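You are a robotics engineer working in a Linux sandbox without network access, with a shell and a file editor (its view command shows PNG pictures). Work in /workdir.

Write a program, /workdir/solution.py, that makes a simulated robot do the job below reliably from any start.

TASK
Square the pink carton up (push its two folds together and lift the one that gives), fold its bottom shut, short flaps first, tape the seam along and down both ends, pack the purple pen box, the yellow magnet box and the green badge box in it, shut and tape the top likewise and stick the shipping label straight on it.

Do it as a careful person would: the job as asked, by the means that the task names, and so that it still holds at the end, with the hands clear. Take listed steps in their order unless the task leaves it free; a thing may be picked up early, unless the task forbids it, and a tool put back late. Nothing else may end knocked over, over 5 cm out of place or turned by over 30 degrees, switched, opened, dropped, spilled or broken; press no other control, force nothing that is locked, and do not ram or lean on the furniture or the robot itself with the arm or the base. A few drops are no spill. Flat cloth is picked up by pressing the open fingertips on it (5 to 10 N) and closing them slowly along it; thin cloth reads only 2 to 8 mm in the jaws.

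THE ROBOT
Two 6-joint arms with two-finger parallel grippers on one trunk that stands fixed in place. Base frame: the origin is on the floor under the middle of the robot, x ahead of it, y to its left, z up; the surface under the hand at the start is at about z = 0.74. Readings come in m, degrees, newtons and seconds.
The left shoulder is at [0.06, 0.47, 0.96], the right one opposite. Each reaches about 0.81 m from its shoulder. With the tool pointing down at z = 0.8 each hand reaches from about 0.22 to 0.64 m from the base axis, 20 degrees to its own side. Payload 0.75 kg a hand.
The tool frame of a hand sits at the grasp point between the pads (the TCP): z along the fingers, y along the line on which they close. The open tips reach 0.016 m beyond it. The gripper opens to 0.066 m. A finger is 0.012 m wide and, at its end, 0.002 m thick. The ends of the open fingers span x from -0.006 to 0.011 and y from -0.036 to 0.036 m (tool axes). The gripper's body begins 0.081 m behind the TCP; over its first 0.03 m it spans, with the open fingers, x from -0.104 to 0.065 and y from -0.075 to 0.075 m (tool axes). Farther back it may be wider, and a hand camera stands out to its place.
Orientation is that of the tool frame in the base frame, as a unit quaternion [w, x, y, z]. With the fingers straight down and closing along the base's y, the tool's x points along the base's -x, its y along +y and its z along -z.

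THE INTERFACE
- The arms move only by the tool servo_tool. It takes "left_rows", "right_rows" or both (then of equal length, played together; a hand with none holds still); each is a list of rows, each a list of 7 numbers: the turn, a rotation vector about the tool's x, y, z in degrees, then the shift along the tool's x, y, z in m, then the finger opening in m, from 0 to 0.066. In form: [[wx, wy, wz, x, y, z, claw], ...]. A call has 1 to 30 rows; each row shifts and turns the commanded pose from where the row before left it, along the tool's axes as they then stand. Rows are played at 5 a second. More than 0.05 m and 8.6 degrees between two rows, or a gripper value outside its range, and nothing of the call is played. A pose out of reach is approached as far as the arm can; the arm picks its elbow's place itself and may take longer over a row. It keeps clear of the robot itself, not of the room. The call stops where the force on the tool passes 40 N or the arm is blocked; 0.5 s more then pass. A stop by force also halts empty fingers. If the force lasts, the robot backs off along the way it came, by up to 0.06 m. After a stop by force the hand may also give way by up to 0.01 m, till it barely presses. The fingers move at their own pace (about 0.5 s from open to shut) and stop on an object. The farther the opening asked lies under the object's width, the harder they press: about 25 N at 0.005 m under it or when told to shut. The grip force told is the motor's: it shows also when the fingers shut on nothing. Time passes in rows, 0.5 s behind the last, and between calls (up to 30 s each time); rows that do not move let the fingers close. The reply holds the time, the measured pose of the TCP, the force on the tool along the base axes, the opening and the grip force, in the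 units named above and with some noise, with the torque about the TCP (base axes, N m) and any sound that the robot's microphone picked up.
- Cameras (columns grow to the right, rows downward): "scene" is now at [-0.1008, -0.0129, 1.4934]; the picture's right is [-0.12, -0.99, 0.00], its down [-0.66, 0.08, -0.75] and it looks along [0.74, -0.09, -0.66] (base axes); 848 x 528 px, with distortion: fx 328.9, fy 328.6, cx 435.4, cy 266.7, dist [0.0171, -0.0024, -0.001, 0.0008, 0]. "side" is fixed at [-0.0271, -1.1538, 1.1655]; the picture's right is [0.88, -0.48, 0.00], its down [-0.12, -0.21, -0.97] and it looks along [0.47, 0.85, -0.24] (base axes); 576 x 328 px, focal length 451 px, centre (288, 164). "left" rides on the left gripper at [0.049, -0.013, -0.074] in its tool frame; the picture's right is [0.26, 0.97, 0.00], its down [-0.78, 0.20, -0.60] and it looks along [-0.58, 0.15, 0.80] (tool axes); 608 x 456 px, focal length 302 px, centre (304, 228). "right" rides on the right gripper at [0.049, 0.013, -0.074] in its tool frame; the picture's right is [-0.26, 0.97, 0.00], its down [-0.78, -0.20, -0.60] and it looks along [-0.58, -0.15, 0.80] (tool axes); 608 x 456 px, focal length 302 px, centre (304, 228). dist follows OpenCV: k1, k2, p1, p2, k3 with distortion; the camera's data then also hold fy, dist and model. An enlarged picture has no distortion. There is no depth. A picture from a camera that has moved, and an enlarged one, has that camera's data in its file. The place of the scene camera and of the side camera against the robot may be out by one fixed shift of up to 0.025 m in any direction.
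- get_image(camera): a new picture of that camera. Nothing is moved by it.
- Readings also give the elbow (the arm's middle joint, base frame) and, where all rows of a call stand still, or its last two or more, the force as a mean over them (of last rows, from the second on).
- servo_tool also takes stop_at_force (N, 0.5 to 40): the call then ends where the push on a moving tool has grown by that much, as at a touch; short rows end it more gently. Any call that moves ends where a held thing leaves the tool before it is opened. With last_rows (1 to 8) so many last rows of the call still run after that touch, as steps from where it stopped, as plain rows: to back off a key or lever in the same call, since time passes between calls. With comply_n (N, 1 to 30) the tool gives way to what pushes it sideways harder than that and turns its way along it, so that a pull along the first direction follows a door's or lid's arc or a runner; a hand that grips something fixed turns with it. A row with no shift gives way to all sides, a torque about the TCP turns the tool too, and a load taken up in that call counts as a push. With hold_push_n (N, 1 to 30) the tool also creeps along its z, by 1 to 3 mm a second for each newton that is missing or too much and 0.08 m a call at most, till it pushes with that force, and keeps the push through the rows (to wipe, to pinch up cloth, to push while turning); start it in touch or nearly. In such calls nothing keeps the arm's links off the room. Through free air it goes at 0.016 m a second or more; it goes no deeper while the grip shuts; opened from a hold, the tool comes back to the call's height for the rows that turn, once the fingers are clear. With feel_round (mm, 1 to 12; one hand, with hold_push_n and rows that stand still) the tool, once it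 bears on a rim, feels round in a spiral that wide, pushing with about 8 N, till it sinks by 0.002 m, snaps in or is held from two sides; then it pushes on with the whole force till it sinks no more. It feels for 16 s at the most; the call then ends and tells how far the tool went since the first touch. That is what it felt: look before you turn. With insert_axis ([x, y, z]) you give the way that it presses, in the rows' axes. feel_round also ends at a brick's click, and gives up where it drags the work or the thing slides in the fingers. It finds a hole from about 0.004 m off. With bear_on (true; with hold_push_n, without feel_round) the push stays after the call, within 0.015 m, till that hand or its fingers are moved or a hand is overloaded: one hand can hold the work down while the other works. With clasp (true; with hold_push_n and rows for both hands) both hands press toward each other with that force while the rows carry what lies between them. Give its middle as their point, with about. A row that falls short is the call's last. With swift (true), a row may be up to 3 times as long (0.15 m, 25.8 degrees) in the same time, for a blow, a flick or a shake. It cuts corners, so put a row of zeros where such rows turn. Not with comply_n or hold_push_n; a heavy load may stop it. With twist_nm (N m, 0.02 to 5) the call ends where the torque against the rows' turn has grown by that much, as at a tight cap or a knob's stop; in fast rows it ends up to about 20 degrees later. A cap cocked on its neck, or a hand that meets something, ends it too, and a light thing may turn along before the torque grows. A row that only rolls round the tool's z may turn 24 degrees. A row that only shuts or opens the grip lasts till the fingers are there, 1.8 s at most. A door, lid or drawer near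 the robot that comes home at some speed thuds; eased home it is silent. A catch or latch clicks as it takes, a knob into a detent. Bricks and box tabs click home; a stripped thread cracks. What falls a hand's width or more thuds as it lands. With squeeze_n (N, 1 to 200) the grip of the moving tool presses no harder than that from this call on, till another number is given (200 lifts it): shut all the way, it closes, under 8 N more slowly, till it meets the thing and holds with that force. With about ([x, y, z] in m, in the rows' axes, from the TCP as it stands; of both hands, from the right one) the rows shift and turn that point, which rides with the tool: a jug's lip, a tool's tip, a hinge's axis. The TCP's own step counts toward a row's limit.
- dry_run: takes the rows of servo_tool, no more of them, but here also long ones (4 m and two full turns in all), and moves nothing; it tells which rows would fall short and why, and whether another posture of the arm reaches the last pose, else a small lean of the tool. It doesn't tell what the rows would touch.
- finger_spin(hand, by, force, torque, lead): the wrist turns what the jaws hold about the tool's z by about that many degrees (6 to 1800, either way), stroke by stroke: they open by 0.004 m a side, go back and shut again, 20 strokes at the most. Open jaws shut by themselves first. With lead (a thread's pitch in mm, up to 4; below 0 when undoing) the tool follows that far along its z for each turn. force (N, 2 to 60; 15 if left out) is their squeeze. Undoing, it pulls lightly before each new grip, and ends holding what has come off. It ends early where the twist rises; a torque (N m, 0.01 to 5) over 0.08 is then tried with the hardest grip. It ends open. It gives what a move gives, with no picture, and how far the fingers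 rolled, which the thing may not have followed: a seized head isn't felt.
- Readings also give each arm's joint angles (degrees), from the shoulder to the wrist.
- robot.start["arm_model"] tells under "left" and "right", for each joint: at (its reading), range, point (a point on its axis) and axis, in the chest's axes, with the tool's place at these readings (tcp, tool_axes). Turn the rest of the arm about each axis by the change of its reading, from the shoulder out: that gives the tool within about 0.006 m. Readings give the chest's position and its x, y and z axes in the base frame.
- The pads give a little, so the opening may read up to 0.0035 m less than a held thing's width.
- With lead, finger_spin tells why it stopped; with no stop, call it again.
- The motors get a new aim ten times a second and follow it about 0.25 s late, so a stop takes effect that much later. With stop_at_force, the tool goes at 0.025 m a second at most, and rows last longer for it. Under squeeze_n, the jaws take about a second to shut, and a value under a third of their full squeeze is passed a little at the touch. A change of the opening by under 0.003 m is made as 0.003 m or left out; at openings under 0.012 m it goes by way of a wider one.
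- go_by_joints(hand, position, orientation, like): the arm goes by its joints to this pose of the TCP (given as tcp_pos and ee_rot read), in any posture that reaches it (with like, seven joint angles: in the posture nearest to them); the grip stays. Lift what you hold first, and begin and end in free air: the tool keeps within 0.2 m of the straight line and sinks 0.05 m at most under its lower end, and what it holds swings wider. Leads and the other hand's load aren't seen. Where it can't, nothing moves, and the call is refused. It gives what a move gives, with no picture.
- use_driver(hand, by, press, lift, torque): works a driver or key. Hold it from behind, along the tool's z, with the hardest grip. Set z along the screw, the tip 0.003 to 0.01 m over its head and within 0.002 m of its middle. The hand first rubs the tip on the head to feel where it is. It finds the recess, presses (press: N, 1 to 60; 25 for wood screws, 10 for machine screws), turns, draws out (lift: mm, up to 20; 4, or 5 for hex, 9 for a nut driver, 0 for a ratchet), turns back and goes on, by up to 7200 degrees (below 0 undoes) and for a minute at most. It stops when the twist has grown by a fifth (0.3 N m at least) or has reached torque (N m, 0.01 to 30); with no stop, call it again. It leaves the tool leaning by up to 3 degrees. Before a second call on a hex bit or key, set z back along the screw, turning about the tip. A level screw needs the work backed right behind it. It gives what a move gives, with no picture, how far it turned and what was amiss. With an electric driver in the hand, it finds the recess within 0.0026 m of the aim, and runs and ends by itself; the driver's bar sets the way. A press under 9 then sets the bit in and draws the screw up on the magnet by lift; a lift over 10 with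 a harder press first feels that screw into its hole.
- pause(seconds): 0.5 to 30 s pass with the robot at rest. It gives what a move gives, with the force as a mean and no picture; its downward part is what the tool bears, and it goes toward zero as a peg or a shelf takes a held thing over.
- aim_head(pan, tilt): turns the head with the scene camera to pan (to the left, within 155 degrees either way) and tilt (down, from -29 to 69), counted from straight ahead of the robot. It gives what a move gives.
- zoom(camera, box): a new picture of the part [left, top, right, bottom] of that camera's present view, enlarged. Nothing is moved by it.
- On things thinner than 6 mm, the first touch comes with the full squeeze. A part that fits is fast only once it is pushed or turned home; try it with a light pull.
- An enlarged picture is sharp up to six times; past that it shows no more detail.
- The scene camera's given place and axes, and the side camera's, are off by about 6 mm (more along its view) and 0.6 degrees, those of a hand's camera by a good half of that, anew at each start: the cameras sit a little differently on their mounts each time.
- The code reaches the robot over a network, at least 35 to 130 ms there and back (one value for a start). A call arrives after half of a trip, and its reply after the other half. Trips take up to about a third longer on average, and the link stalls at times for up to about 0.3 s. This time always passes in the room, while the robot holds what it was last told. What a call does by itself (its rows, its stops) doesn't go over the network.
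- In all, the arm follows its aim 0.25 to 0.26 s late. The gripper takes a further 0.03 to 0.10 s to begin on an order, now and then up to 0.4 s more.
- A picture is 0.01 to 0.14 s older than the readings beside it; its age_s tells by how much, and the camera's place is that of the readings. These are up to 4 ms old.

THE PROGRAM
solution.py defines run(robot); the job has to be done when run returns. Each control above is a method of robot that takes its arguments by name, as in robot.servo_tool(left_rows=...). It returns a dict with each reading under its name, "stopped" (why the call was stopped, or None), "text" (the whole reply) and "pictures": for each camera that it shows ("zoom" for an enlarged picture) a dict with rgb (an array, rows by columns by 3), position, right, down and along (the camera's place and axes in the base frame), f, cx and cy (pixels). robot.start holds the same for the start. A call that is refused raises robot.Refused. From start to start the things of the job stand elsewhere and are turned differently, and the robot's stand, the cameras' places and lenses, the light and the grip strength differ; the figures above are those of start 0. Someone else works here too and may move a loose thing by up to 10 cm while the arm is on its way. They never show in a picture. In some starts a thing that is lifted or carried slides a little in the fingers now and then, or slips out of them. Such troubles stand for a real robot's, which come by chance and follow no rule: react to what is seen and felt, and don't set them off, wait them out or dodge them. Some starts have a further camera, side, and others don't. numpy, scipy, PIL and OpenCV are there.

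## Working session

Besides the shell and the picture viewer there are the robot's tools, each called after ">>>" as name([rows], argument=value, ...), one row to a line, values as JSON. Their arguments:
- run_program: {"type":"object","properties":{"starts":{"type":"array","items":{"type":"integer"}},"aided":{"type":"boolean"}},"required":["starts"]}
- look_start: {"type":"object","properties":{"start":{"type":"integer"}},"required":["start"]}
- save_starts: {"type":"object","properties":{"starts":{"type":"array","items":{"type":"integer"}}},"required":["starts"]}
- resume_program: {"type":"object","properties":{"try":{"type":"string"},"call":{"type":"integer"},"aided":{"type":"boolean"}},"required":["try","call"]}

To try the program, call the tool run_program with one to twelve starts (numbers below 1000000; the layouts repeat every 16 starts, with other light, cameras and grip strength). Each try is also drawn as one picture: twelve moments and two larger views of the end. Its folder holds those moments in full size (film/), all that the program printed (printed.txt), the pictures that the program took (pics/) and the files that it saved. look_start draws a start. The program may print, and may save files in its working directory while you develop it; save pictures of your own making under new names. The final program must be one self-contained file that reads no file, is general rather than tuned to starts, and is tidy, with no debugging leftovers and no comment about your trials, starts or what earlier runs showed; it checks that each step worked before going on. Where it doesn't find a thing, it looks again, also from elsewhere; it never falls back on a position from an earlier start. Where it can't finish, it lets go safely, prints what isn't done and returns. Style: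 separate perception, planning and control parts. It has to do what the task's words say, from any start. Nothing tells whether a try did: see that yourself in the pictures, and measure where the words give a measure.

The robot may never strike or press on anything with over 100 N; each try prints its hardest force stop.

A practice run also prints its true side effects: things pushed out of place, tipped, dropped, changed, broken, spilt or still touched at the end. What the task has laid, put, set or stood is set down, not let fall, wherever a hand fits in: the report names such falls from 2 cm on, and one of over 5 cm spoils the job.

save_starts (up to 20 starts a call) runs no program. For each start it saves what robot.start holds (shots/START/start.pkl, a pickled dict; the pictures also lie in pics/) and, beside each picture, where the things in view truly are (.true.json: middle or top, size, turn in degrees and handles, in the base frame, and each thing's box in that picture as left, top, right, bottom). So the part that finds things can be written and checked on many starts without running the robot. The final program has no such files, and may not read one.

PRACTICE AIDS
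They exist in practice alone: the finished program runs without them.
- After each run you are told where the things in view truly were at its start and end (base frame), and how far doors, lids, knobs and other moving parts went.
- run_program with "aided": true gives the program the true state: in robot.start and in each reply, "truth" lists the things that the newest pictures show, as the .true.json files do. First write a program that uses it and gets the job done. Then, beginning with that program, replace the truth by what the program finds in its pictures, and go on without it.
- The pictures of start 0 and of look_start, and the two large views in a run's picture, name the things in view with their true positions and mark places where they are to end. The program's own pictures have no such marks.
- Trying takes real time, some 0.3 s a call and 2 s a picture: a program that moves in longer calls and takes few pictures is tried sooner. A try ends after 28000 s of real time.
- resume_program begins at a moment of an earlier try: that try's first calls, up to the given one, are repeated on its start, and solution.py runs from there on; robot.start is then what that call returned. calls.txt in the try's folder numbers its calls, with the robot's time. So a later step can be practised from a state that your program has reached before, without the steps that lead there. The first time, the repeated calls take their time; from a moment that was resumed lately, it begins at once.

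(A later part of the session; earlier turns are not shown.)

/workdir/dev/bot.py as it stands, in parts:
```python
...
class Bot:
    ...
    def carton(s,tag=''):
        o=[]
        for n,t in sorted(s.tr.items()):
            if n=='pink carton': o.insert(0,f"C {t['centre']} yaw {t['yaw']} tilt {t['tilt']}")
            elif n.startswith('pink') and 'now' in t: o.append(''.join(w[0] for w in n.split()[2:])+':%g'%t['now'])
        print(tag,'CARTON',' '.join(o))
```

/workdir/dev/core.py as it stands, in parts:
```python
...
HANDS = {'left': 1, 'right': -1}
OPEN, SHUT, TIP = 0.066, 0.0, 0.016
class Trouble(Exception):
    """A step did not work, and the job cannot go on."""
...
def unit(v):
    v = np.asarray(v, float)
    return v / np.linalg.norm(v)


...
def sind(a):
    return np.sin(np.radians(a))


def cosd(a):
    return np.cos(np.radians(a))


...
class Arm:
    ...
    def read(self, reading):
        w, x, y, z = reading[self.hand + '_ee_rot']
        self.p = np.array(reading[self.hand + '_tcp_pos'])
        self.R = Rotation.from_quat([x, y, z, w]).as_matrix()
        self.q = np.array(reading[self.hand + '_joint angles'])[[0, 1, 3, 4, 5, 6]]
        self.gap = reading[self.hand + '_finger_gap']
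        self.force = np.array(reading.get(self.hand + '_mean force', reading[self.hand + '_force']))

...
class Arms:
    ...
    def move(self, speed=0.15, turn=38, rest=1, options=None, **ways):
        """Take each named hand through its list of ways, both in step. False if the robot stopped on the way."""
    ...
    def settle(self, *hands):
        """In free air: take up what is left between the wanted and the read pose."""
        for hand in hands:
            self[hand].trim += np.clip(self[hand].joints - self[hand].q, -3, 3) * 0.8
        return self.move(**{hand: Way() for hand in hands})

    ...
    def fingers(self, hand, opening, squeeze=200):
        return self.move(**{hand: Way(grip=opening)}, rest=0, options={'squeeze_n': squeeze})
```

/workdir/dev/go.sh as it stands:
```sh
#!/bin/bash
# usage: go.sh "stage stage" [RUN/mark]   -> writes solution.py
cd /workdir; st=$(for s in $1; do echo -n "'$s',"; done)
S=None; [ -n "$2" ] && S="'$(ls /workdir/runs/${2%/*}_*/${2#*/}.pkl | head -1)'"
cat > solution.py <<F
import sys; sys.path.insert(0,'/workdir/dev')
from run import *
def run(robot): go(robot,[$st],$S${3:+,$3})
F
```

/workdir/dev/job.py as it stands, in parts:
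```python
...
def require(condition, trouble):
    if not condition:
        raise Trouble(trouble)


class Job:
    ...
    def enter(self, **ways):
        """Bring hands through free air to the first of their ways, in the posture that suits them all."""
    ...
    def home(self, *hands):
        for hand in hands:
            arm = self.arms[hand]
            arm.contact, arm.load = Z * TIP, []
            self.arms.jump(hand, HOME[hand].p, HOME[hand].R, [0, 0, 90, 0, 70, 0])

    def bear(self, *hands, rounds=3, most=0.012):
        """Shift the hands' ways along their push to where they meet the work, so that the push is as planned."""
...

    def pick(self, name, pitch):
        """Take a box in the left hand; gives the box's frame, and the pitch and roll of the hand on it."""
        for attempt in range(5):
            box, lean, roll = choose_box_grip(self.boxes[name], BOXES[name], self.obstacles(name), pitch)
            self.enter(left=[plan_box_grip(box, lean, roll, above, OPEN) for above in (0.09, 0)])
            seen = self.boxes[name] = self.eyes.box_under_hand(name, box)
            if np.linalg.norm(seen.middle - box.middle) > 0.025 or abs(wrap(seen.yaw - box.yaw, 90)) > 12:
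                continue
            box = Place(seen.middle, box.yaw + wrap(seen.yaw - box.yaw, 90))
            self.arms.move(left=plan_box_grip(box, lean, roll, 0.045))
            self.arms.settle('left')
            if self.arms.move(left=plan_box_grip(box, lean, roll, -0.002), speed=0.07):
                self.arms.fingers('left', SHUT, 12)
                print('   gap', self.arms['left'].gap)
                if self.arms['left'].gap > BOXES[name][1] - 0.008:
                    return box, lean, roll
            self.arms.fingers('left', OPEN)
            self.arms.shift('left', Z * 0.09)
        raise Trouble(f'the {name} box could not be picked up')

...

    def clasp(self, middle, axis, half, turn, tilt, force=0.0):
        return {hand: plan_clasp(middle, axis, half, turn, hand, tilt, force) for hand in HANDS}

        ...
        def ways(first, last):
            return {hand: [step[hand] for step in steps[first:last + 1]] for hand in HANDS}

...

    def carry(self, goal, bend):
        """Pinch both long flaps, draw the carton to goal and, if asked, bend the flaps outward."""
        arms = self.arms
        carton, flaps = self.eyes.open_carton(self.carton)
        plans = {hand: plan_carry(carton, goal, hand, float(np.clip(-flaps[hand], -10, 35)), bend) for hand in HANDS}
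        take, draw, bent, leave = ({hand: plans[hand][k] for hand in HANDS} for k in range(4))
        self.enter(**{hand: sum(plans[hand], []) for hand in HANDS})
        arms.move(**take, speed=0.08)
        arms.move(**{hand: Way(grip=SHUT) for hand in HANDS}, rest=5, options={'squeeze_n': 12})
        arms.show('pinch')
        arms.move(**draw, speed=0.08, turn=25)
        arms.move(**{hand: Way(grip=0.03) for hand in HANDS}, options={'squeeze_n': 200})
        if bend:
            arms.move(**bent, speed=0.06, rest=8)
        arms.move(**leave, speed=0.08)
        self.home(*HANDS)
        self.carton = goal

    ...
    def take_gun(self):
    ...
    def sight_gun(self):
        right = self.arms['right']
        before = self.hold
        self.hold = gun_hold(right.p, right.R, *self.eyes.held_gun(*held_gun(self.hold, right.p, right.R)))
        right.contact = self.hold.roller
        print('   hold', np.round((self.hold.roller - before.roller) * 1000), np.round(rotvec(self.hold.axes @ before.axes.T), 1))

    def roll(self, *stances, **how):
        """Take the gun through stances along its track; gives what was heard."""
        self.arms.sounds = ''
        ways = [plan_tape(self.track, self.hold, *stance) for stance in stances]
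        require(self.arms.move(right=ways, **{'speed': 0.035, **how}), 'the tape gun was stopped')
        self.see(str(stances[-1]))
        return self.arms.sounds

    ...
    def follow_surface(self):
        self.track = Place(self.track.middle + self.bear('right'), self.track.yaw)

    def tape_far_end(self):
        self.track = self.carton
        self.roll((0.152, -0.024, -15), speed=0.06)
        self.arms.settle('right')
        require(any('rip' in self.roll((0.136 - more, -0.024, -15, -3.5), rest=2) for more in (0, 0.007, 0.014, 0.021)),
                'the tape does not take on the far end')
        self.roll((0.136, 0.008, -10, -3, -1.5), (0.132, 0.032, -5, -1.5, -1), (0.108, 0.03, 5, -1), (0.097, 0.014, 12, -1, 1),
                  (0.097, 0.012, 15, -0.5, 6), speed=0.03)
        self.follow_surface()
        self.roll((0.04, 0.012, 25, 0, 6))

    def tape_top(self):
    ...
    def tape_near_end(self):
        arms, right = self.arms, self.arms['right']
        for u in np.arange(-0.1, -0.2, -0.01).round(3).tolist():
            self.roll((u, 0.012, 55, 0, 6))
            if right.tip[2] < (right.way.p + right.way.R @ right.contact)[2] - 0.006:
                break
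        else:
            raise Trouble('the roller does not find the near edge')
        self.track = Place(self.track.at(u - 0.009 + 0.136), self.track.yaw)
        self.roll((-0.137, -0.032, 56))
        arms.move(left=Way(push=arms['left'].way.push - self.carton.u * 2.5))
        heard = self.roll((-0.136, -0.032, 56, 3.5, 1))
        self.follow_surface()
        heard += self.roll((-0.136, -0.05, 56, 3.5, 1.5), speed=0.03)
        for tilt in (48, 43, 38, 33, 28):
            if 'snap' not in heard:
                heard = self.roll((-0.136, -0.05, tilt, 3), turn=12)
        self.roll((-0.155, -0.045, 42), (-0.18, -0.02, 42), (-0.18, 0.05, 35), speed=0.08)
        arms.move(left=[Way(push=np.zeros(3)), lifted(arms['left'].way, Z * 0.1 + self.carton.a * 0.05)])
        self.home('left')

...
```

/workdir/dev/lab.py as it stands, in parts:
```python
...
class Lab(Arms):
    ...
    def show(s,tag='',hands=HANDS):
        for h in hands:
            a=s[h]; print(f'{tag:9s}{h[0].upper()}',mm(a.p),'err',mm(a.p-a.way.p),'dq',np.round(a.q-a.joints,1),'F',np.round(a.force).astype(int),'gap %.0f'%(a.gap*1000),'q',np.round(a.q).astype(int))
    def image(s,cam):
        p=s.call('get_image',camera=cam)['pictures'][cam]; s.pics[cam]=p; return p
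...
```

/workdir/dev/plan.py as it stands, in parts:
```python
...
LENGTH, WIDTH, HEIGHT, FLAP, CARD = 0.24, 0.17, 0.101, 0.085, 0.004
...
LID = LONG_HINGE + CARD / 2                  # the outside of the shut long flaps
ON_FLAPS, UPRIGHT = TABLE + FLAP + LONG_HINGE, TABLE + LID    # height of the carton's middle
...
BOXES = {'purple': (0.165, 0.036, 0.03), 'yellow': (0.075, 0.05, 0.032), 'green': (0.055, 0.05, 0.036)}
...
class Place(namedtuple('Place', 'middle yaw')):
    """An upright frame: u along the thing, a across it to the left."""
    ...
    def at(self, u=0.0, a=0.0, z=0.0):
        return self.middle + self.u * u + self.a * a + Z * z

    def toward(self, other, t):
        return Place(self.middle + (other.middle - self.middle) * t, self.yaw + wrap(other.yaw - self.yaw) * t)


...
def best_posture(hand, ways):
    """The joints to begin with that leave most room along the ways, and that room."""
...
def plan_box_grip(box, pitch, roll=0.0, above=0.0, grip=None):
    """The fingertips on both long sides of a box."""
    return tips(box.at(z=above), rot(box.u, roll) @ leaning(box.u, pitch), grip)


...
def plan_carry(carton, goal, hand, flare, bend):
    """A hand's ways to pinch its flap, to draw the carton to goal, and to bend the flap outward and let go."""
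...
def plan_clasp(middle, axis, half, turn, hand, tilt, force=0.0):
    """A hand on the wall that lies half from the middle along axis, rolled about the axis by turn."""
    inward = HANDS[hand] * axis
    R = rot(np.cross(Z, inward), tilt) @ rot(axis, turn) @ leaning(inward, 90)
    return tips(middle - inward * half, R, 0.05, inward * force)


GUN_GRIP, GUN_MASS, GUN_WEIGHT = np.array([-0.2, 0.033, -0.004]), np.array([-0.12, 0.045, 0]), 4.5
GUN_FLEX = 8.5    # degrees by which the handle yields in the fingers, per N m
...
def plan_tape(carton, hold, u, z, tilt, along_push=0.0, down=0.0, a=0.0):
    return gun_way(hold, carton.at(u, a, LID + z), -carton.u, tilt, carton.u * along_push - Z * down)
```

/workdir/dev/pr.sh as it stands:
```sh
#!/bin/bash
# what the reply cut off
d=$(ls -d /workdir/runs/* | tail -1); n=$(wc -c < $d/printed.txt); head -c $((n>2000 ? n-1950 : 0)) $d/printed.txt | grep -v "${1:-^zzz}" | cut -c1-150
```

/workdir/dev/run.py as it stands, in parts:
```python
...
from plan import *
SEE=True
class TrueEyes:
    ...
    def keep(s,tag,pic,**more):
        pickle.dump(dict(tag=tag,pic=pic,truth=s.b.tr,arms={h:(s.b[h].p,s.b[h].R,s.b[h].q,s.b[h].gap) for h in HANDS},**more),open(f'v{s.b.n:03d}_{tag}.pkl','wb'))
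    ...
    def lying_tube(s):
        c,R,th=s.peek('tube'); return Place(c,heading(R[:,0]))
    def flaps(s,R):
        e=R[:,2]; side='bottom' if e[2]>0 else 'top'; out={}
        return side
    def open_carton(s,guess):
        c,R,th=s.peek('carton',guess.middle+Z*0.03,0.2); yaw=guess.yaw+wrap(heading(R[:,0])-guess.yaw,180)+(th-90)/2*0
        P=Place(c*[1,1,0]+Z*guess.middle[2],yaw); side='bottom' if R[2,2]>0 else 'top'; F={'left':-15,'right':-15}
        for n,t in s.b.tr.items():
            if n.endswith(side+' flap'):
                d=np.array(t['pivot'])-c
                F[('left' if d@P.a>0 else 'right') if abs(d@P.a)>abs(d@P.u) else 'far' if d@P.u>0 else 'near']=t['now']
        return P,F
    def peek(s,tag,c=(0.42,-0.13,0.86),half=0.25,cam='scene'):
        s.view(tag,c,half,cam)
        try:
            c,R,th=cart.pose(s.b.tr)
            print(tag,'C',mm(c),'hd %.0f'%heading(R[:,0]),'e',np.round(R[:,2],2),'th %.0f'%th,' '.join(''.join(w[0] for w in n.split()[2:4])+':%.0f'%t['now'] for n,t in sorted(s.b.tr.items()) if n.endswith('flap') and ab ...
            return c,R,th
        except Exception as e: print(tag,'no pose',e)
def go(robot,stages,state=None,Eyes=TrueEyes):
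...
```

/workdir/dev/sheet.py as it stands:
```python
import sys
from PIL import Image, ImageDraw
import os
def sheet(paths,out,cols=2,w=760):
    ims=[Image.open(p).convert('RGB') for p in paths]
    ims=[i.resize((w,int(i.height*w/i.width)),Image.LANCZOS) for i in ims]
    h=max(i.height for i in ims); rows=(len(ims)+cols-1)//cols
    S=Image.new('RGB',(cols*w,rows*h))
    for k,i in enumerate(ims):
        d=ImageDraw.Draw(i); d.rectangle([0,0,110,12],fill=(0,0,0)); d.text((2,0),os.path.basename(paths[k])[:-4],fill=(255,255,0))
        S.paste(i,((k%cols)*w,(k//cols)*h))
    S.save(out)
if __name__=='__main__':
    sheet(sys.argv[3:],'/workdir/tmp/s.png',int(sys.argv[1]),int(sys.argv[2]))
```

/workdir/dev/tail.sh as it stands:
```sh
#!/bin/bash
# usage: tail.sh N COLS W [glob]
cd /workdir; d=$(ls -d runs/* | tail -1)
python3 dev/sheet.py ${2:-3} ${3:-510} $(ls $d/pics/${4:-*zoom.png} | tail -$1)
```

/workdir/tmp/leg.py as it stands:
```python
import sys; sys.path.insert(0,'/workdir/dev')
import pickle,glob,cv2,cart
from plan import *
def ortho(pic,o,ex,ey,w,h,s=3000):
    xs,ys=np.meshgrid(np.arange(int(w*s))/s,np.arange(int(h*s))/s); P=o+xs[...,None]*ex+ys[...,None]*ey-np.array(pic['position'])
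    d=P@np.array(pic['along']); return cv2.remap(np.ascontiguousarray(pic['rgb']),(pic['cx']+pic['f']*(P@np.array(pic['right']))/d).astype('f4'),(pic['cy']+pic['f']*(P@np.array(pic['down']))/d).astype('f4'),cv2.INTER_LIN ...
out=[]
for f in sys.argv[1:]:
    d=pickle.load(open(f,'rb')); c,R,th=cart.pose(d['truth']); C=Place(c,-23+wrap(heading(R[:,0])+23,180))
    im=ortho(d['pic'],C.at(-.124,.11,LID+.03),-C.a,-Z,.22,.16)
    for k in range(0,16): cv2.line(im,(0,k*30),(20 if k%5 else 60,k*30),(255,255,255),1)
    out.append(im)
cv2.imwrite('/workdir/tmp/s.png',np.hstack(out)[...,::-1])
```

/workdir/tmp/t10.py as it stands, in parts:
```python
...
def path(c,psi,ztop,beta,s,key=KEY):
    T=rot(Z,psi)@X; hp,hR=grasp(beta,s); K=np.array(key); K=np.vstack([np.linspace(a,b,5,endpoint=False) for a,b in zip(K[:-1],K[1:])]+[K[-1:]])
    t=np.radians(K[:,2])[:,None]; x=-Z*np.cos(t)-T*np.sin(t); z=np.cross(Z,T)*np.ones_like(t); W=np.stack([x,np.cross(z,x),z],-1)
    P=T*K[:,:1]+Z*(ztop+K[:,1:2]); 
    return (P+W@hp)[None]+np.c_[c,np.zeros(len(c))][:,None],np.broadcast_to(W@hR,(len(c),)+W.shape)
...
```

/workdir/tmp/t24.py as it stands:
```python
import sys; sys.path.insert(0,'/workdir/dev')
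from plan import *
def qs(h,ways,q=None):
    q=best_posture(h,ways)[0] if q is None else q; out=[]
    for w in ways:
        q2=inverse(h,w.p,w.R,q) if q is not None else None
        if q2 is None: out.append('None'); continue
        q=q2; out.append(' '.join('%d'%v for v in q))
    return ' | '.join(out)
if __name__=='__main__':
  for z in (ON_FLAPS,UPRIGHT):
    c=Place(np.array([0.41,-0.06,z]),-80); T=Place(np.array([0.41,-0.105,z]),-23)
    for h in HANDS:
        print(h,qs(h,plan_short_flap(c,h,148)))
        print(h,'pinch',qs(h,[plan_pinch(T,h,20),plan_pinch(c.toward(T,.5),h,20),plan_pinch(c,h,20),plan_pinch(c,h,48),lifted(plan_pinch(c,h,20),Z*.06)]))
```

View /workdir/tmp/s.png

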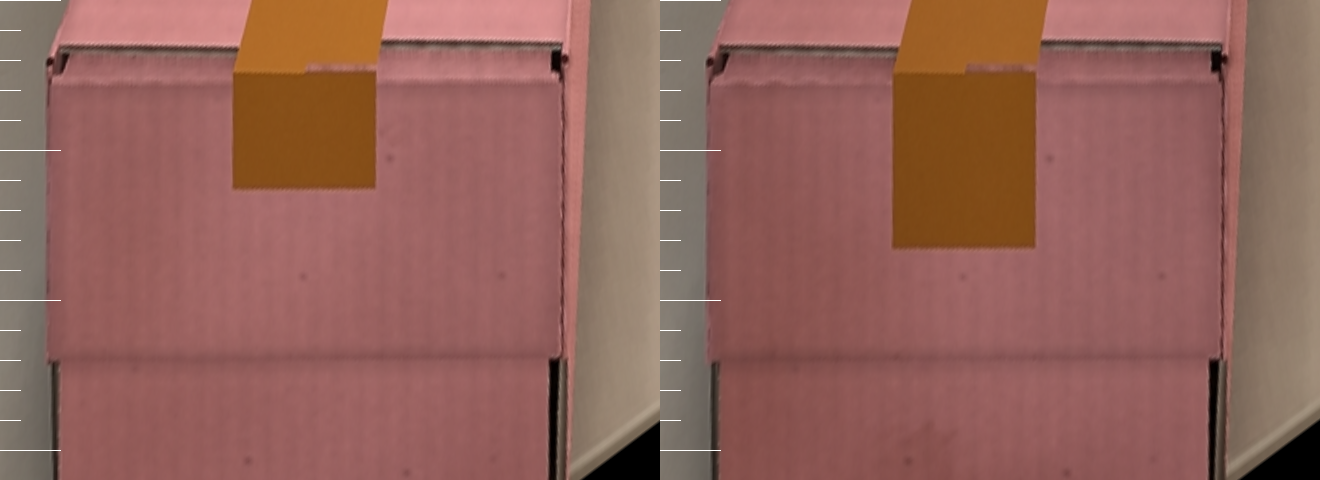

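```bash
cd /workdir
python3 - <<'F'
s=open('/workdir/dev/job.py').read()
s=s.replace('''        self.roll((0.152, -0.024, -15), speed=0.06)''','''        self.roll((0.152, -0.045, -15), speed=0.06)''')
s=s.replace("self.roll((0.136 - more, -0.024, -15, -3.5), rest=2)","self.roll((0.136 - more, -0.045, -15, -3.5), rest=2)")
s=s.replace("        self.roll((0.136, 0.008, -10, -3, -1.5),","        self.roll((0.136, -0.02, -14, -3.5, -1.5), (0.136, 0.008, -10, -3, -1.5),")
s=s.replace('''        self.follow_surface()
        heard += self.roll((-0.136, -0.05, 56, 3.5, 1.5), speed=0.03)
''','''        for more in (0, 0.005, 0.01, 0.015):
            if 'rip' not in heard:
                heard = self.roll((-0.136 + more, -0.032, 56, 4, 1))
        heard = self.roll((-0.136 + more, -0.052, 57, 4, 1.5), speed=0.03)
''').replace("heard = self.roll((-0.136, -0.032, 56, 3.5, 1))\n","heard = ''\n")
s=s.replace('''        heard = ''
        for more in (0, 0.005, 0.01, 0.015):
            if 'rip' not in heard:
                heard = self.roll((-0.136 + more, -0.032, 56, 4, 1))
        heard = self.roll((-0.136 + more, -0.052, 57, 4, 1.5), speed=0.03)
''','''        self.press_on((-0.136, -0.032, 56, 3, 1), 'the near end')
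        heard = self.roll((-0.136, -0.052, 57, 3.8, 1.5), speed=0.03)
''')
a=s.index("        require(any('rip' in self.roll((0.136 - more"); b=s.index("        self.roll((0.136, -0.02, -14")
s=s[:a]+"        self.press_on((0.136, -0.045, -15, -3), 'the far end')\n"+s[b:]
s=s.replace('''    def tape_far_end(self):''','''    def press_on(self, stance, where):
        """Bring the track nearer to the work till the tape is heard to take."""
        for _ in range(6):
            if 'rip' in self.roll(stance, rest=2):
                return
            self.track = Place(self.track.middle + unit(self.arms['right'].way.push) * 0.005, self.track.yaw)
        raise Trouble(f'the tape does not take on {where}')

    def tape_far_end(self):''')
s=s.replace("for u in np.arange(-0.1, -0.2, -0.01)","for u in np.arange(-0.11, -0.2, -0.012)")
open('/workdir/dev/job.py','w').write(s)
F
cat > solution.py <<'F'
import sys; sys.path.insert(0,'/workdir/dev')
from run import *
def pre(j):
    b=j.arms; j.carton=j.eyes.open_carton(j.carton)[0]; b.move(right=plan_tape(j.carton,j.hold,.16,.025,-15)); b.settle('right'); j.sight_gun()
def post(j): j.eyes.peek('done',j.carton.middle,.17)
def run(robot): go(robot,[pre,'tape_far_end','tape_top','tape_near_end','return_gun',post],'/workdir/runs/068_start15/take_gun.pkl')
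F
```

```text
(no output)
```

>>> resume_program(try="068_start15", call=165, aided=true)

```text
start 15: the program ran to its end; ended at 393 s after 53 calls; force stops 0; side effects: none; picture: runs/079_start15/film.png
truly, at the start (base frame, m): pink carton middle [0.47, -0.105, 0.742], turned -90.0 degrees; purple pen box middle [0.453, 0.189, 0.755], turned 16.0 degrees; pink carton inside top [0.425, -0.105, 0.828], turned -90.0 degrees; yellow magnet box middle [0.379, 0.06, 0.756], turned 91.0 degrees; green badge box middle [0.477, 0.059, 0.758], turned 7.0 degrees; shipping label middle [0.6, 0.12, 0.815], turned -90.0 degrees; pink carton back bottom flap middle [0.376, -0.275, 0.752], turned to 0.0 degrees (shut 90.0, open 0.0); pink carton front bottom flap middle [0.376, -0.105, 0.742], turned to 0.0 degrees (shut 90.0, open 0.0); pink carton left bottom flap middle [0.38, -0.07, 0.749], turned to 0.0 degrees (shut 90.0, open 0.0); pink carton back wall middle [0.47, -0.275, 0.752], turned to 178.0 degrees (shut 90.0, open 0.0); pink carton right bottom flap middle [0.38, -0.31, 0.745], turned to -0.0 degrees (shut 90.0, open 0.0); pink carton left wall middle [0.47, -0.07, 0.749], turned to 2.0 degrees (shut 90.0, open 0.0); pink carton right wall middle [0.47, -0.31, 0.745], turned to 2.0 degrees (shut 90.0, open 0.0); pink carton back top flap middle [0.564, -0.275, 0.752], turned to 0.0 degrees (shut 90.0, open 0.0); pink carton front top flap middle [0.564, -0.105, 0.742], turned to 0.0 degrees (shut 90.0, open 0.0); pink carton left top flap middle [0.56, -0.07, 0.749], turned to 0.0 degrees (shut 90.0, open 0.0)
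truly, at the end (base frame, m): pink carton middle [0.367, -0.188, 0.876], turned -24.0 degrees; purple pen box middle [0.463, 0.272, 0.755], turned -14.0 degrees; pink carton inside top [0.402, -0.109, 0.921], turned -24.0 degrees; yellow magnet box middle [0.462, 0.373, 0.756], turned 167.0 degrees; green badge box middle [0.382, 0.427, 0.758], turned -13.0 degrees; shipping label middle [0.6, 0.12, 0.815], turned -90.0 degrees; pink carton front bottom flap middle [0.384, -0.149, 0.927], turned to 90.2 degrees (shut 90.0, open 0.0); teal tape gun middle [0.502, -0.509, 0.769], turned 10.0 degrees; pink carton right bottom flap middle [0.473, -0.14, 0.92], turned to 94.1 degrees (shut 90.0, open 0.0); pink carton front top flap middle [0.367, -0.187, 0.783], turned to 1.4 degrees (shut 90.0, open 0.0); pink carton right wall middle [0.513, -0.157, 0.876], turned to 90.7 degrees (shut 90.0, open 0.0); pink carton left bottom flap middle [0.329, -0.076, 0.923], turned to 90.0 degrees (shut 90.0, open 0.0); pink carton back bottom flap middle [0.417, -0.068, 0.927], turned to 90.3 degrees (shut 90.0, open 0.0)
truly, parts that move: pink carton back bottom flap turns from 90 (shut) to 0 (open) degrees: 0 at the start, 0 to 90.3 on the way, 90.3 at the end; pink carton front bottom flap turns from 90 (shut) to 0 (open) degrees: 0 at the start, 0 to 90.3 on the way, 90.2 at the end; pink carton left bottom flap turns from 90 (shut) to 0 (open) degrees: 0 at the start, 0 to 90.2 on the way, 90 at the end; pink carton back wall turns from 90 (shut) to 0 (open) degrees: 178 at the start, 89.2 to 178 on the way, 89.3 at the end; pink carton right bottom flap turns from 90 (shut) to 0 (open) degrees: -0 at the start, -0 to 94.1 on the way, 94.1 at the end; pink carton left wall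 turns from 90 (shut) to 0 (open) degrees: 2 at the start, 2 to 90.8 on the way, 90.7 at the end; pink carton right wall turns from 90 (shut) to 0 (open) degrees: 2 at the start, 2 to 90.8 on the way, 90.7 at the end; pink carton back top flap turns from 90 (shut) to 0 (open) degrees: 0 at the start, 0 to 0.9 on the way, 0.9 at the end
hd 0 gap 22
   bear ('right',) 0
   NOTE ['heard: rip, rip']
(0.04,0.012,25,0,6) true [58  1 11] model [45 -3 13] err [ 3 -3  1] F [4 2 4] tilt 26 roll 0 mv [-1  1] hd 0 gap 22
MARK tape_far_end call 180 t 330.4
   bear ('right',) 0
   NOTE ['heard: rip, rip, rip']
(-0.03,0.012,38,0,6) true [-7 -5 11] model [-26  -2  13] err [ 4 -1  1] F [2 2 4] tilt 39 roll 2 mv [-1  1] hd 0 gap 22
   bear ('right',) -1
   NOTE ['heard: rip, rip']
(-0.09,0.012,54,0,6) true [-55 -12  11] model [-87  -4  10] err [ 3 -3 -2] F [ 1 -2  2] tilt 57 roll 2 mv [-1  1] hd 0 gap 22
   bear ('right',) 2
MARK tape_top call 186 t 344.8
   NOTE ['heard: rip']
(-0.11,0.012,55,0,6) true [-78  -8  10] model [-109    1   10] err [ 1  2 -2] F [ 2 -2  2] tilt 57 roll 2 mv [-1  1] hd 0 gap 22
   NOTE ['heard: rip']
(-0.122,0.012,55,0,6) true [-89  -8  11] model [-121    0   10] err [ 1  0 -1] F [ 2 -2  2] tilt 57 roll 2 mv [-1  1] hd 0 gap 22
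   NOTE ['heard: rip']
(-0.134,0.012,55,0,6) true [-101  -11    9] model [-132    0   10] err [ 2  0 -1] F [ 3 -2  3] tilt 57 roll 2 mv [-1  1] hd 0 gap 22
(-0.146,0.012,55,0,6) true [-112   -9   10] model [-144    1   10] err [ 2  1 -1] F [ 3 -2  3] tilt 58 roll 2 mv [-1  1] hd 0 gap 22
(-0.158,0.012,55,0,6) true [-150  -10  -20] model [-168   -4   -4] err [-10  -4 -14] F [ 1 -1 -3] tilt 50 roll 2 mv [-1  1] hd 0 gap 22
(-0.137,-0.032,56) true [-137   -5  -25] model [-175    3  -31] err [-8  4  0] F [-1  1 -3] tilt 60 roll 1 mv [-1  1] hd 0 gap 22
   NOTE ['heard: rip']
(-0.136,-0.032,56,3,1) true [-136   -8  -30] model [-175    1  -35] err [-9  2 -4] F [-5  1 -3] tilt 60 roll 1 mv [-1  1] hd 0 gap 22
   NOTE ['heard: rip']
(-0.136,-0.052,57,3.8, true [-137  -13  -54] model [-171    0  -55] err [-6  1 -4] F [-5  0 -2] tilt 59 roll 2 mv [-1  1] hd 0 gap 23
(-0.136,-0.05,48,3) true [-137  -14  -58] model [-167    1  -53] err [-2  3 -4] F [-6  2 -5] tilt 50 roll 3 mv [-1  1] hd 0 gap 23
   NOTE ['heard: snap']
(-0.136,-0.05,43,3) true [-137  -13  -57] model [-167    1  -52] err [-1  2 -2] F [-5  3 -4] tilt 45 roll 3 mv [-1  1] hd 0 gap 23
(-0.18,0.05,35) true [-204  -17   26] model [-212   -2   46] err [-2 -1 -4] F [ 0  0 -6] tilt 32 roll 5 mv [-1  1] hd 0 gap 23
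MARK tape_near_end call 211 t 370.1
laid     R [ 441 -540  762] err [ 1  3 -3] dq [ 0.6  0.7 -0.5 -0.3 -0.3 -0.4] F [2 2 3] gap 22 q [ -14   31  107 -172  -47  -31]
MARK return_gun call 217 t 392.6
done C [ 401 -108  876] hd -24 e [0. 0. 1.] th 91 bb:90 fb:90 lb:90 rb:94
MARK post call 218 t 392.6
```

```bash
cd /workdir; dev/pr.sh
```

```text
carton C [ 401 -109  876] hd -24 e [-0.  0.  1.] th 91 bb:90 fb:85 lb:90 rb:94
   hold [ 4. 11.  7.] [-0.2 -2.4  1.7]
MARK pre call 169 t 312.4
(0.152,-0.045,-15) true [157   2 -41] model [155   0 -41] err [3 0 4] F [ 0  0 -2] tilt -15 roll -1 mv [0 0] hd 0 gap 22
   NOTE ['heard: rip']
(0.136,-0.045,-15,-3) true [136   5 -52] model [136   0 -51] err [-1  0 -7] F [ 8  3 -4] tilt -15 roll -0 mv [-1  0] hd -0 gap 22
   NOTE ['heard: rip, rip']
   NOTE ['heard: rip']
(0.097,0.012,15,-0.5,6 true [106   6  11] model [92  2 13] err [-6  2  1] F [2 4 5] tilt 17 roll -0 mv [-1  1] hd 0 gap 22
   bear ('right',) 0
   NOTE ['heard: rip, rip']
(0.04,0.012,25,0,6) true [58  1 11] model [45 -3 13] err [ 3 -3  1] F [4 2 4] tilt 26 roll 0 mv [-1  1] hd 0 gap 22
MARK tape_far_end call 180 t 330.4
   bear ('right',) 0
   NOTE ['heard: rip, rip, rip']
(-0.03,0.012,38,0,6) true [-7 -5 11] model [-26  -2  13] err [ 4 -1  1] F [2 2 4] tilt 39 roll 2 mv [-1  1] hd 0 gap 22
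   bear ('right',) -1
   NOTE ['heard: rip, rip']
(-0.09,0.012,54,0,6) true [-55 -12  11] model [-87  -4  10] err [ 3 -3 -2] F [ 1 -2  2] tilt 57 roll 2 mv [-1  1] 
```

```bash
cd /workdir; cat > tmp/t28.py <<'F'
import sys; sys.path.insert(0,'/workdir/dev'); sys.path.insert(0,'/workdir/tmp')
from plan import *
from t24 import qs
def steps(c,goal,hand,t0,sg,off=0.012):
    half=WIDTH/2+CARD; high=Place(((c.middle+goal.middle)/2)*[1,1,0]+Z*.95,(c.yaw+goal.yaw)/2)
    m=c.at(z=-off); e=goal.at(z=off); t1=t0+sg*180
    S=[(m+Z*.12,-c.a,half+.06,t0,15),(m,-c.a,half+.025,t0,10),(m,-c.a,half,t0,10),(m+Z*.04,-c.a,half,t0,5)]
    S+=[(high.middle,-high.a,half,t0+sg*k,0) for k in (0,60,120,180)]
    S+=[(e+Z*.03,-goal.a,half,t1,15),(e,-goal.a,half,t1,20),(e,-goal.a,half+.03,t1,20),(e+Z*.15,-goal.a,half+.07,t1,25)]
    return [plan_clasp(s[0],s[1],s[2],s[3],hand,s[4]) for s in S]
for front in (.40,.425):
  c=Place(np.array([front,-.105,ON_FLAPS]),-23); goal=Place(np.array([front-.015,0,UPRIGHT]),-20)
  for hand in HANDS:
    for sg in (1,-1):
        print(front,hand,sg,[(d,round(best_posture(hand,steps(c,goal,hand,180+d,sg))[1])) for d in (-40,-25,-10,0,10,25,40)])
c=Place(np.array([.4,-.105,ON_FLAPS]),-23); goal=Place(np.array([.385,0,UPRIGHT]),-20)
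for hand in HANDS:
    for sg in (1,-1): print(hand,sg,qs(hand,steps(c,goal,hand,180,sg)))
F
python3 tmp/t28.py
```

```text
0.4 left 1 [(-40, 10), (-25, 10), (-10, 10), (0, 10), (10, 10), (25, 10), (40, -2)]
0.4 left -1 [(-40, 10), (-25, 10), (-10, 10), (0, 10), (10, 10), (25, 10), (40, 10)]
0.4 right 1 [(-40, 28), (-25, 26), (-10, 11), (0, 1), (10, -314), (25, -307), (40, -305)]
0.4 right -1 [(-40, 28), (-25, 25), (-10, 10), (0, 0), (10, -314), (25, -307), (40, -304)]
0.425 left 1 [(-40, 5), (-25, 5), (-10, 5), (0, 5), (10, 5), (25, 5), (40, 2)]
0.425 left -1 [(-40, 5), (-25, 5), (-10, 5), (0, 5), (10, 5), (25, 5), (40, 5)]
0.425 right 1 [(-40, 32), (-25, 29), (-10, 14), (0, 4), (10, -313), (25, -308), (40, -305)]
0.425 right -1 [(-40, 31), (-25, 28), (-10, 13), (0, 3), (10, -314), (25, -308), (40, -305)]
left 1 27 44 63 76 81 73 | 30 59 62 85 78 58 | 33 60 61 86 76 59 | 32 57 62 90 79 60 | 28 46 78 93 84 54 | 28 46 78 93 84 -5 | 28 46 78 93 84 -65 | 28 46 78 93 84 -125 | 24 48 88 82 76 -136 | 24 50 88 79 72 -136 | 21 50 88 77 74 -136 | 17 30 88 66 80 -117
left -1 27 44 63 -103 -81 -106 | 30 59 62 -94 -78 -121 | 33 60 61 -93 -76 -120 | 32 57 62 -89 -79 -119 | 28 46 78 -86 -84 -125 | 28 46 78 -86 -84 -65 | 28 46 78 -86 -84 -5 | 28 46 78 -86 -84 54 | 24 48 88 -97 -76 43 | 24 50 88 -100 -72 43 | 21 50 88 -102 -74 43 | 17 30 88 -113 -80 62
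right 1 10 -10 148 105 57 41 | 16 26 146 128 76 4 | 21 27 143 132 73 6 | 21 22 144 132 75 9 | 31 17 140 140 72 13 | 31 17 140 140 72 -46 | 31 17 140 140 72 -106 | 31 17 140 140 72 -166 | 40 32 131 147 61 -171 | 41 35 129 147 57 -171 | 37 34 135 145 61 -173 | 33 -4 140 113 35 -135
right -1 10 -10 148 -74 -57 -138 | 16 26 146 -51 -76 -175 | 21 27 143 -47 -73 -173 | 21 22 144 -47 -75 -170 | 31 17 140 -39 -72 -166 | 31 17 140 -39 -72 -106 | 31 17 140 -39 -72 -46 | 31 17 140 -39 -72 13 | 40 32 131 -32 -61 8 | 41 35 129 -32 -57 8 | 37 34 135 -34 -61 6 | 33 -4 140 -66 -35 44
```

```bash
cd /workdir; python3 - <<'F'
s=open('/workdir/dev/plan.py').read()
s=s.replace('''GUN_GRIP, GUN_MASS,''','''def plan_stand_up(tube, goal, hand):
    """Clasp the lying tube by its ends, and stand it on its top flaps."""
    half, middle, high = LENGTH / 2 + CARD, tube.at(z=0.008), Place(np.array([goal.middle[0] - 0.01, -0.1, 0.95]), -88)
    return [plan_clasp(*step[:4], hand, *step[4:]) for step in (
        (middle + Z * 0.13, tube.u, half + 0.05, 0, 15), (middle, tube.u, half + 0.025, 0, 15), (middle, tube.u, half, 0, 15, 5),
        (middle + Z * 0.04, tube.u, half, 0, 10, 5), (high.middle, high.u, half, 0, 0, 5), (high.middle, high.u, half, -90, 0, 5),
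        (goal.at(z=0.02), goal.u, half, -90, 0, 5), (goal.middle, goal.u, half, -90, 0, 5),
        (goal.middle, goal.u, half + 0.035, -90, 0), (goal.at(z=0.16), goal.u, half + 0.06, -90, 20))]


def plan_turn_over(carton, goal, hand):
    """Clasp the carton by its long walls, and turn it onto its bottom."""
    half, first, last = WIDTH / 2 + CARD, carton.at(z=-0.012), goal.at(z=0.012)
    high, turn = carton.toward(goal, 0.5), 180 if hand == 'left' else 155
    high = Place(np.r_[high.middle[:2], 0.96], high.yaw)
    return [plan_clasp(*step[:4], hand, *step[4:]) for step in (
        (first + Z * 0.12, -carton.a, half + 0.06, turn, 15), (first, -carton.a, half + 0.025, turn, 10),
        (first, -carton.a, half, turn, 10, 6), (first + Z * 0.04, -carton.a, half, turn, 5, 6),
        *((high.middle, -high.a, half, turn - done, 0, 6) for done in (0, 60, 120, 180)),
        (last + Z * 0.025, -goal.a, half, turn - 180, 17, 6), (last, -goal.a, half, turn - 180, 20, 6),
        (last, -goal.a, half + 0.03, turn - 180, 20), (last + Z * 0.15, -goal.a, half + 0.07, turn - 180, 25))]


PACKING = {'purple': (-0.028, -0.04, 5, -22), 'yellow': (-0.048, 0.032, -4, 17), 'green': (0.025, 0.032, 15, 17)}


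def plan_packing(carton, name, above, force=0.0):
    """The left hand with a box over its place in the carton, leaning so as to clear the flaps."""
    u, a, pitch, roll = PACKING[name]
    _, width, height = BOXES[name]
    rest = 2 * CARD - LID + (height * cosd(roll) + width * abs(sind(roll))) / 2
    return plan_box_grip(Place(carton.at(u, a, rest), carton.yaw), pitch, roll, above)._replace(push=-Z * force)


GUN_GRIP, GUN_MASS,''',1)
open('/workdir/dev/plan.py','w').write(s)
s=open('/workdir/dev/job.py').read()
a=s.index("    def clasp(self, middle"); b=s.index("    def carry(self, goal, bend)")
s=s[:a]+'''    def clasp_and_turn(self, plan, start, goal):
        arms, plans = self.arms, {hand: plan(start, goal, hand) for hand in HANDS}

        def part(first, last=None):
            return {hand: ways[first:last] for hand, ways in plans.items()}

        self.enter(**plans)
        arms.move(**part(1, 2))
        arms.settle(*HANDS)
        arms.move(**part(2, 3), speed=0.04)
        self.bear(*HANDS)
        arms.show('clasp'); self.eyes.peek('clasp')
        arms.move(**part(3, -3), speed=0.08, turn=30)
        arms.show('low'); self.eyes.peek('low')
        arms.move(**part(-3, -2), speed=0.03)
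        arms.show('down'); self.eyes.peek('down')
        arms.move(**part(-2), speed=0.1)
        self.home(*HANDS)
        self.carton = goal

    def stand_up(self):
        tube = self.eyes.lying_tube()
        require(tube.middle[2] > 0.815, 'the tube is not square')
        self.clasp_and_turn(plan_stand_up, tube, Place(np.array([self.front + 0.01, -0.07, ON_FLAPS]), -72))

    def turn_over(self):
        carton = self.eyes.open_carton(self.carton)[0]
        self.clasp_and_turn(plan_turn_over, carton, Place(np.array([self.front - 0.015, 0, UPRIGHT]), -20))

    def spread_flaps(self):
        self.carry(self.carton, True)

    def pack(self):
        arms = self.arms
        for name in BOXES:
            self.carton = carton = self.eyes.open_carton(self.carton)[0]
            self.boxes[name] = self.eyes.box(name)
            box, lean, roll = self.pick(name, PACKING[name][2], [plan_packing(carton, name, above) for above in (0.21, 0)])
            arms.move(left=[plan_box_grip(box, lean, roll, 0.21), plan_packing(carton, name, 0.21), plan_packing(carton, name, 0.13)], turn=50)
            arms.settle('left')
            arms.show('over', ['left']); self.eyes.peek('over', carton.middle, 0.2); self.eyes.keep('in_' + name, arms.image('left'))
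            arms.move(left=[plan_packing(carton, name, 0.02), plan_packing(carton, name, 0, 1.5)], speed=0.06)
            arms.show('in', ['left']); self.eyes.peek('in', carton.middle, 0.2); print(self.eyes.box(name))
            arms.fingers('left', min(OPEN, BOXES[name][1] + 0.012))
            arms.move(left=[plan_packing(carton, name, 0.04), plan_packing(carton, name, 0.19)], speed=0.1)
            self.home('left')
            print(self.eyes.box(name)); del self.boxes[name]

'''+s[b:]
s=s.replace("def pick(self, name, pitch):","def pick(self, name, pitch, then=()):")
s=s.replace("self.enter(left=[plan_box_grip(box, lean, roll, above, OPEN) for above in (0.09, 0)])","self.enter(left=[plan_box_grip(box, lean, roll, above, OPEN) for above in (0.09, 0, 0.09)] + list(then))")
open('/workdir/dev/job.py','w').write(s)
F
sed -i 's/^SEE=True/SEE=False/' dev/run.py
cat > tmp/t29.py <<'F'
import sys; sys.path.insert(0,'/workdir/dev'); sys.path.insert(0,'/workdir/tmp')
from plan import *
from t24 import qs
for x in (.385,.41):
  c=Place(np.array([x,0,UPRIGHT]),-20)
  for n in BOXES:
    w=[plan_packing(c,n,z) for z in (.21,.13,0)]; print(n,round(best_posture('left',w)[1]),qs('left',w))
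  for h in HANDS: print(h,round(best_posture(h,sum(plan_carry(c,c,h,0,True),[]))[1]), round(best_posture(h,sum(plan_carry(c,Place(np.array([x+.025,-.055,UPRIGHT]),-72),h,15,True),[]))[1]))
F
python3 tmp/t29.py; dev/go.sh "turn_over spread_flaps" 079/return_gun
```

```text
purple 24 54 32 58 15 72 33 | 54 34 69 17 59 28 | 54 45 76 22 42 21
yellow -90 None | None | None
green -90 None | None | None
left 16 22
right 34 36
purple 22 52 36 51 16 76 31 | 52 37 64 17 62 27 | 52 48 71 21 46 20
yellow -90 None | None | None
green -90 None | None | None
left 17 19
right 34 36
```

>>> resume_program(try="079_start15", call=217, aided=true)

```text
start 15: the program ran to its end; ended at 458 s after 31 calls; force stops 0; side effects: none; picture: runs/080_start15/film.png
truly, at the start (base frame, m): pink carton middle [0.47, -0.105, 0.742], turned -90.0 degrees; purple pen box middle [0.453, 0.189, 0.755], turned 16.0 degrees; pink carton inside top [0.425, -0.105, 0.828], turned -90.0 degrees; yellow magnet box middle [0.379, 0.06, 0.756], turned 91.0 degrees; green badge box middle [0.477, 0.059, 0.758], turned 7.0 degrees; shipping label middle [0.6, 0.12, 0.815], turned -90.0 degrees; pink carton back bottom flap middle [0.376, -0.275, 0.752], turned to 0.0 degrees (shut 90.0, open 0.0); pink carton front bottom flap middle [0.376, -0.105, 0.742], turned to 0.0 degrees (shut 90.0, open 0.0); pink carton left bottom flap middle [0.38, -0.07, 0.749], turned to 0.0 degrees (shut 90.0, open 0.0); pink carton back wall middle [0.47, -0.275, 0.752], turned to 178.0 degrees (shut 90.0, open 0.0); pink carton right bottom flap middle [0.38, -0.31, 0.745], turned to -0.0 degrees (shut 90.0, open 0.0); pink carton left wall middle [0.47, -0.07, 0.749], turned to 2.0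 degrees (shut 90.0, open 0.0); pink carton right wall middle [0.47, -0.31, 0.745], turned to 2.0 degrees (shut 90.0, open 0.0); pink carton back top flap middle [0.564, -0.275, 0.752], turned to 0.0 degrees (shut 90.0, open 0.0); pink carton front top flap middle [0.564, -0.105, 0.742], turned to 0.0 degrees (shut 90.0, open 0.0); pink carton left top flap middle [0.56, -0.07, 0.749], turned to 0.0 degrees (shut 90.0, open 0.0)
truly, at the end (base frame, m): pink carton middle [0.361, -0.08, 0.792], turned 161.0 degrees; purple pen box middle [0.463, 0.272, 0.755], turned -14.0 degrees; pink carton inside top [0.389, 0.002, 0.748], turned 161.0 degrees; yellow magnet box middle [0.462, 0.373, 0.756], turned 167.0 degrees; green badge box middle [0.382, 0.427, 0.758], turned -13.0 degrees; shipping label middle [0.6, 0.12, 0.815], turned -90.0 degrees; teal tape gun middle [0.502, -0.509, 0.769], turned 10.0 degrees; pink carton front top flap middle [0.356, -0.093, 0.884], turned to -18.1 degrees (shut 90.0, open 0.0); pink carton back top flap middle [0.424, 0.096, 0.884], turned to -18.4 degrees (shut 90.0, open 0.0)
truly, parts that move: pink carton back bottom flap turns from 90 (shut) to 0 (open) degrees: 0 at the start, 0 to 90.3 on the way, 90.2 at the end; pink carton front bottom flap turns from 90 (shut) to 0 (open) degrees: 0 at the start, 0 to 90.3 on the way, 90.2 at the end; pink carton left bottom flap turns from 90 (shut) to 0 (open) degrees: 0 at the start, 0 to 90.2 on the way, 89.9 at the end; pink carton back wall turns from 90 (shut) to 0 (open) degrees: 178 at the start, 89.3 to 178 on the way, 89.4 at the end; pink carton right bottom flap turns from 90 (shut) to 0 (open) degrees: -0 at the start, -0 to 94.1 on the way, 89.9 at the end; pink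 carton left wall turns from 90 (shut) to 0 (open) degrees: 2 at the start, 2 to 90.8 on the way, 90.6 at the end; pink carton right wall turns from 90 (shut) to 0 (open) degrees: 2 at the start, 2 to 90.8 on the way, 90.6 at the end; pink carton back top flap turns from 90 (shut) to 0 (open) degrees: 0 at the start, -40 to 0.9 on the way, -18.4 at the end
carton C [ 401 -108  876] hd -24 e [0. 0. 1.] th 91 bb:90 fb:90 lb:90 rb:94
   room left 9
   room right 24
   bear ('left', 'right') 3
   bear ('left', 'right') 0
clasp    L [436 -18 867] err [-5 -3  0] dq [ 0.5 -0.1  0.5  0.2 -0.1 -0.4] F [-1 15  1] gap 50 q [  34   61   59  -94  -77 -119]
clasp    R [ 363 -207  864] err [ 3 -6 -3] dq [-0.9 -0.1  0.4  0.2  0.6  0.5] F [ -6 -14   0] gap 49 q [  21   28  144  -46  -73 -148]
clasp C [ 405 -115  876] hd -23 e [ 0. -0.  1.] th 91 bb:90 fb:90 lb:90 rb:94
low      L [421  98 836] err [0 0 0] dq [-0.  -0.4  0.7  0.6  0.6 -0.2] F [ 6  7 -1] gap 50 q [ 24  48  90 -98 -74  44]
low      R [338 -95 839] err [-11   3   3] dq [ 1.  -1.1  0.9 -0.7  0.6  0.4] F [ -6 -10   2] gap 50 q [ 42  31 132 -34 -58  35]
low C [390  -1 837] hd 167 e [ 0.03 -0.02 -1.  ] th 91 bb:90 fb:90 lb:90 rb:91
down     L [416  97 810] err [-4 -1 -1] dq [ 0.3 -0.2  0.7  0.   0.1 -0.2] F [ 0 10  0] gap 50 q [  25   50   89 -100  -72   44]
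down     R [342 -95 815] err [-7  3  4] dq [ 0.9 -1.1  0.7 -0.1  0.7  0.4] F [ -6 -11   2] gap 49 q [ 42  34 131 -33 -57  34]
down C [380   1 795] hd 162 e [-0.01 -0.03 -1.  ] th 91 bb:90 fb:90 lb:90 rb:90
MARK turn_over call 235 t 431.3
carton C [379   0 792] hd 160 e [-0. -0. -1.] th 90 
   room left 16
   room right 34
pinch    L [334 111 917] err [ 0  3 -3] dq [-0.1 -0.   0.5 -0.1 -0.1 -0.3] F [0 1 1] gap 4 q [ 60  10 111 -29  38  60]
pinch    R [284 -63 919] err [-3 -3 -3] dq [ 0.1 -0.1  0.7 -0.1  0.1 -0.5] F [0 0 1] gap 4 q [55 26 82 16 75 69]
MARK spread_flaps call 248 t 457.8
```

```bash
cd /workdir; dev/pr.sh; dev/tail.sh 6 3 520
```

```text
(no output)
```

View /workdir/tmp/s.png

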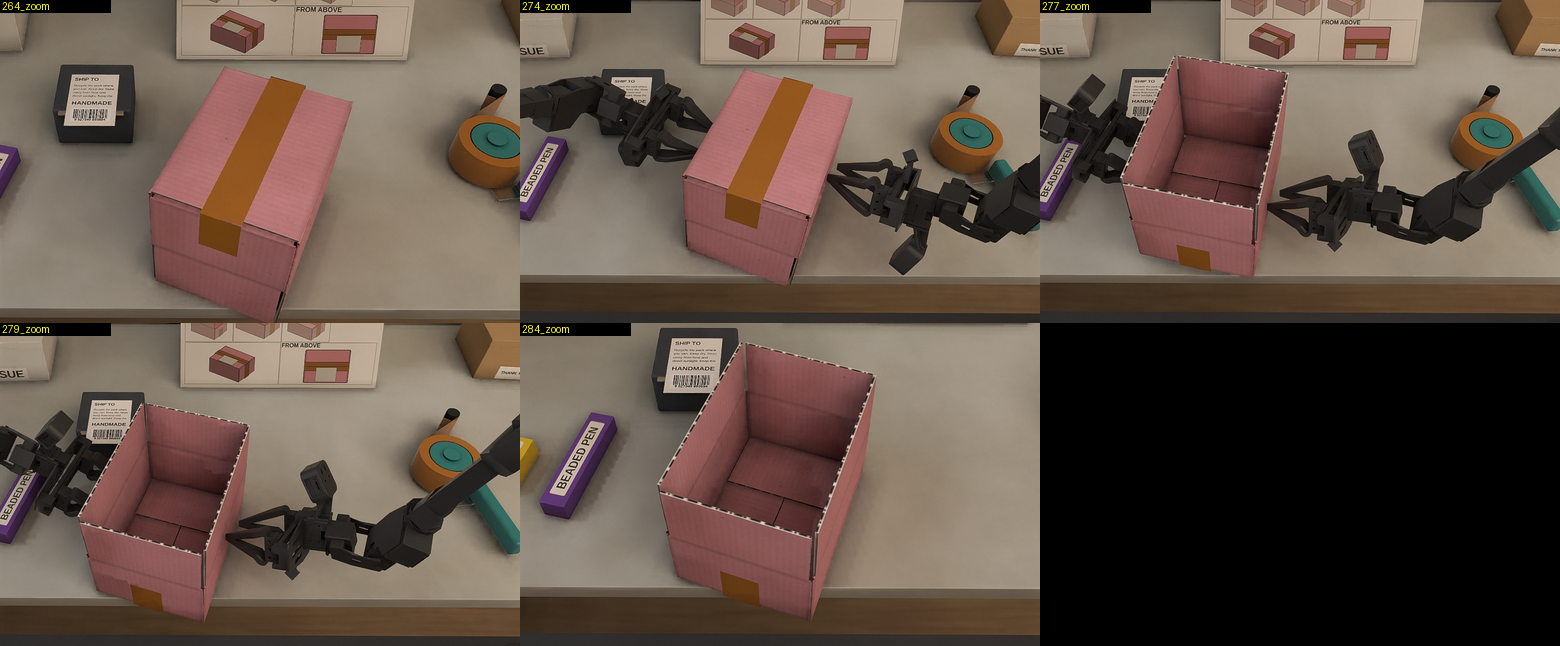

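```bash
cd /workdir; python3 - <<'F'
s=open('/workdir/dev/plan.py').read()
s=s.replace('''    return plan_box_grip(Place(carton.at(u, a, rest), carton.yaw), pitch, roll, above)._replace(push=-Z * force)''','''    roll = np.interp(above, (0.11, 0.21), (roll, min(roll, -8)))
    return plan_box_grip(Place(carton.at(u, a, rest), carton.yaw), pitch, roll, above)._replace(push=-Z * force)''')
open('/workdir/dev/plan.py','w').write(s)
s=open('/workdir/dev/job.py').read()
s=s.replace("for above in (0.21, 0)])","for above in (0.21, 0.11, 0)])").replace("plan_packing(carton, name, 0.13)]","plan_packing(carton, name, 0.11)]")
s=s.replace("[plan_packing(carton, name, 0.04), plan_packing(carton, name, 0.19)]","[plan_packing(carton, name, above) for above in (0.11, 0.21)]")
open('/workdir/dev/job.py','w').write(s)
F
sed -i 's/(.21,.13,0)/(.21,.11,0)/' tmp/t29.py; python3 tmp/t29.py; dev/go.sh "pack" 080/spread_flaps
```

```text
purple 24 54 32 58 15 72 33 | 54 35 71 17 56 27 | 54 45 76 22 42 21
yellow 14 51 32 55 8 91 31 | 59 48 46 -10 99 40 | 59 55 53 -10 84 42
green 14 51 32 55 -1 74 32 | 59 49 46 -22 83 39 | 59 56 53 -23 70 45
left 16 22
right 34 36
purple 22 52 36 51 16 76 31 | 52 38 66 18 59 26 | 52 48 71 21 46 20
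yellow 10 49 36 47 8 94 30 | 57 53 36 -11 102 37 | 57 59 46 -10 87 40
green 10 49 37 47 0 78 30 | 57 53 37 -22 86 36 | 57 60 46 -23 72 42
left 17 19
right 34 36
```

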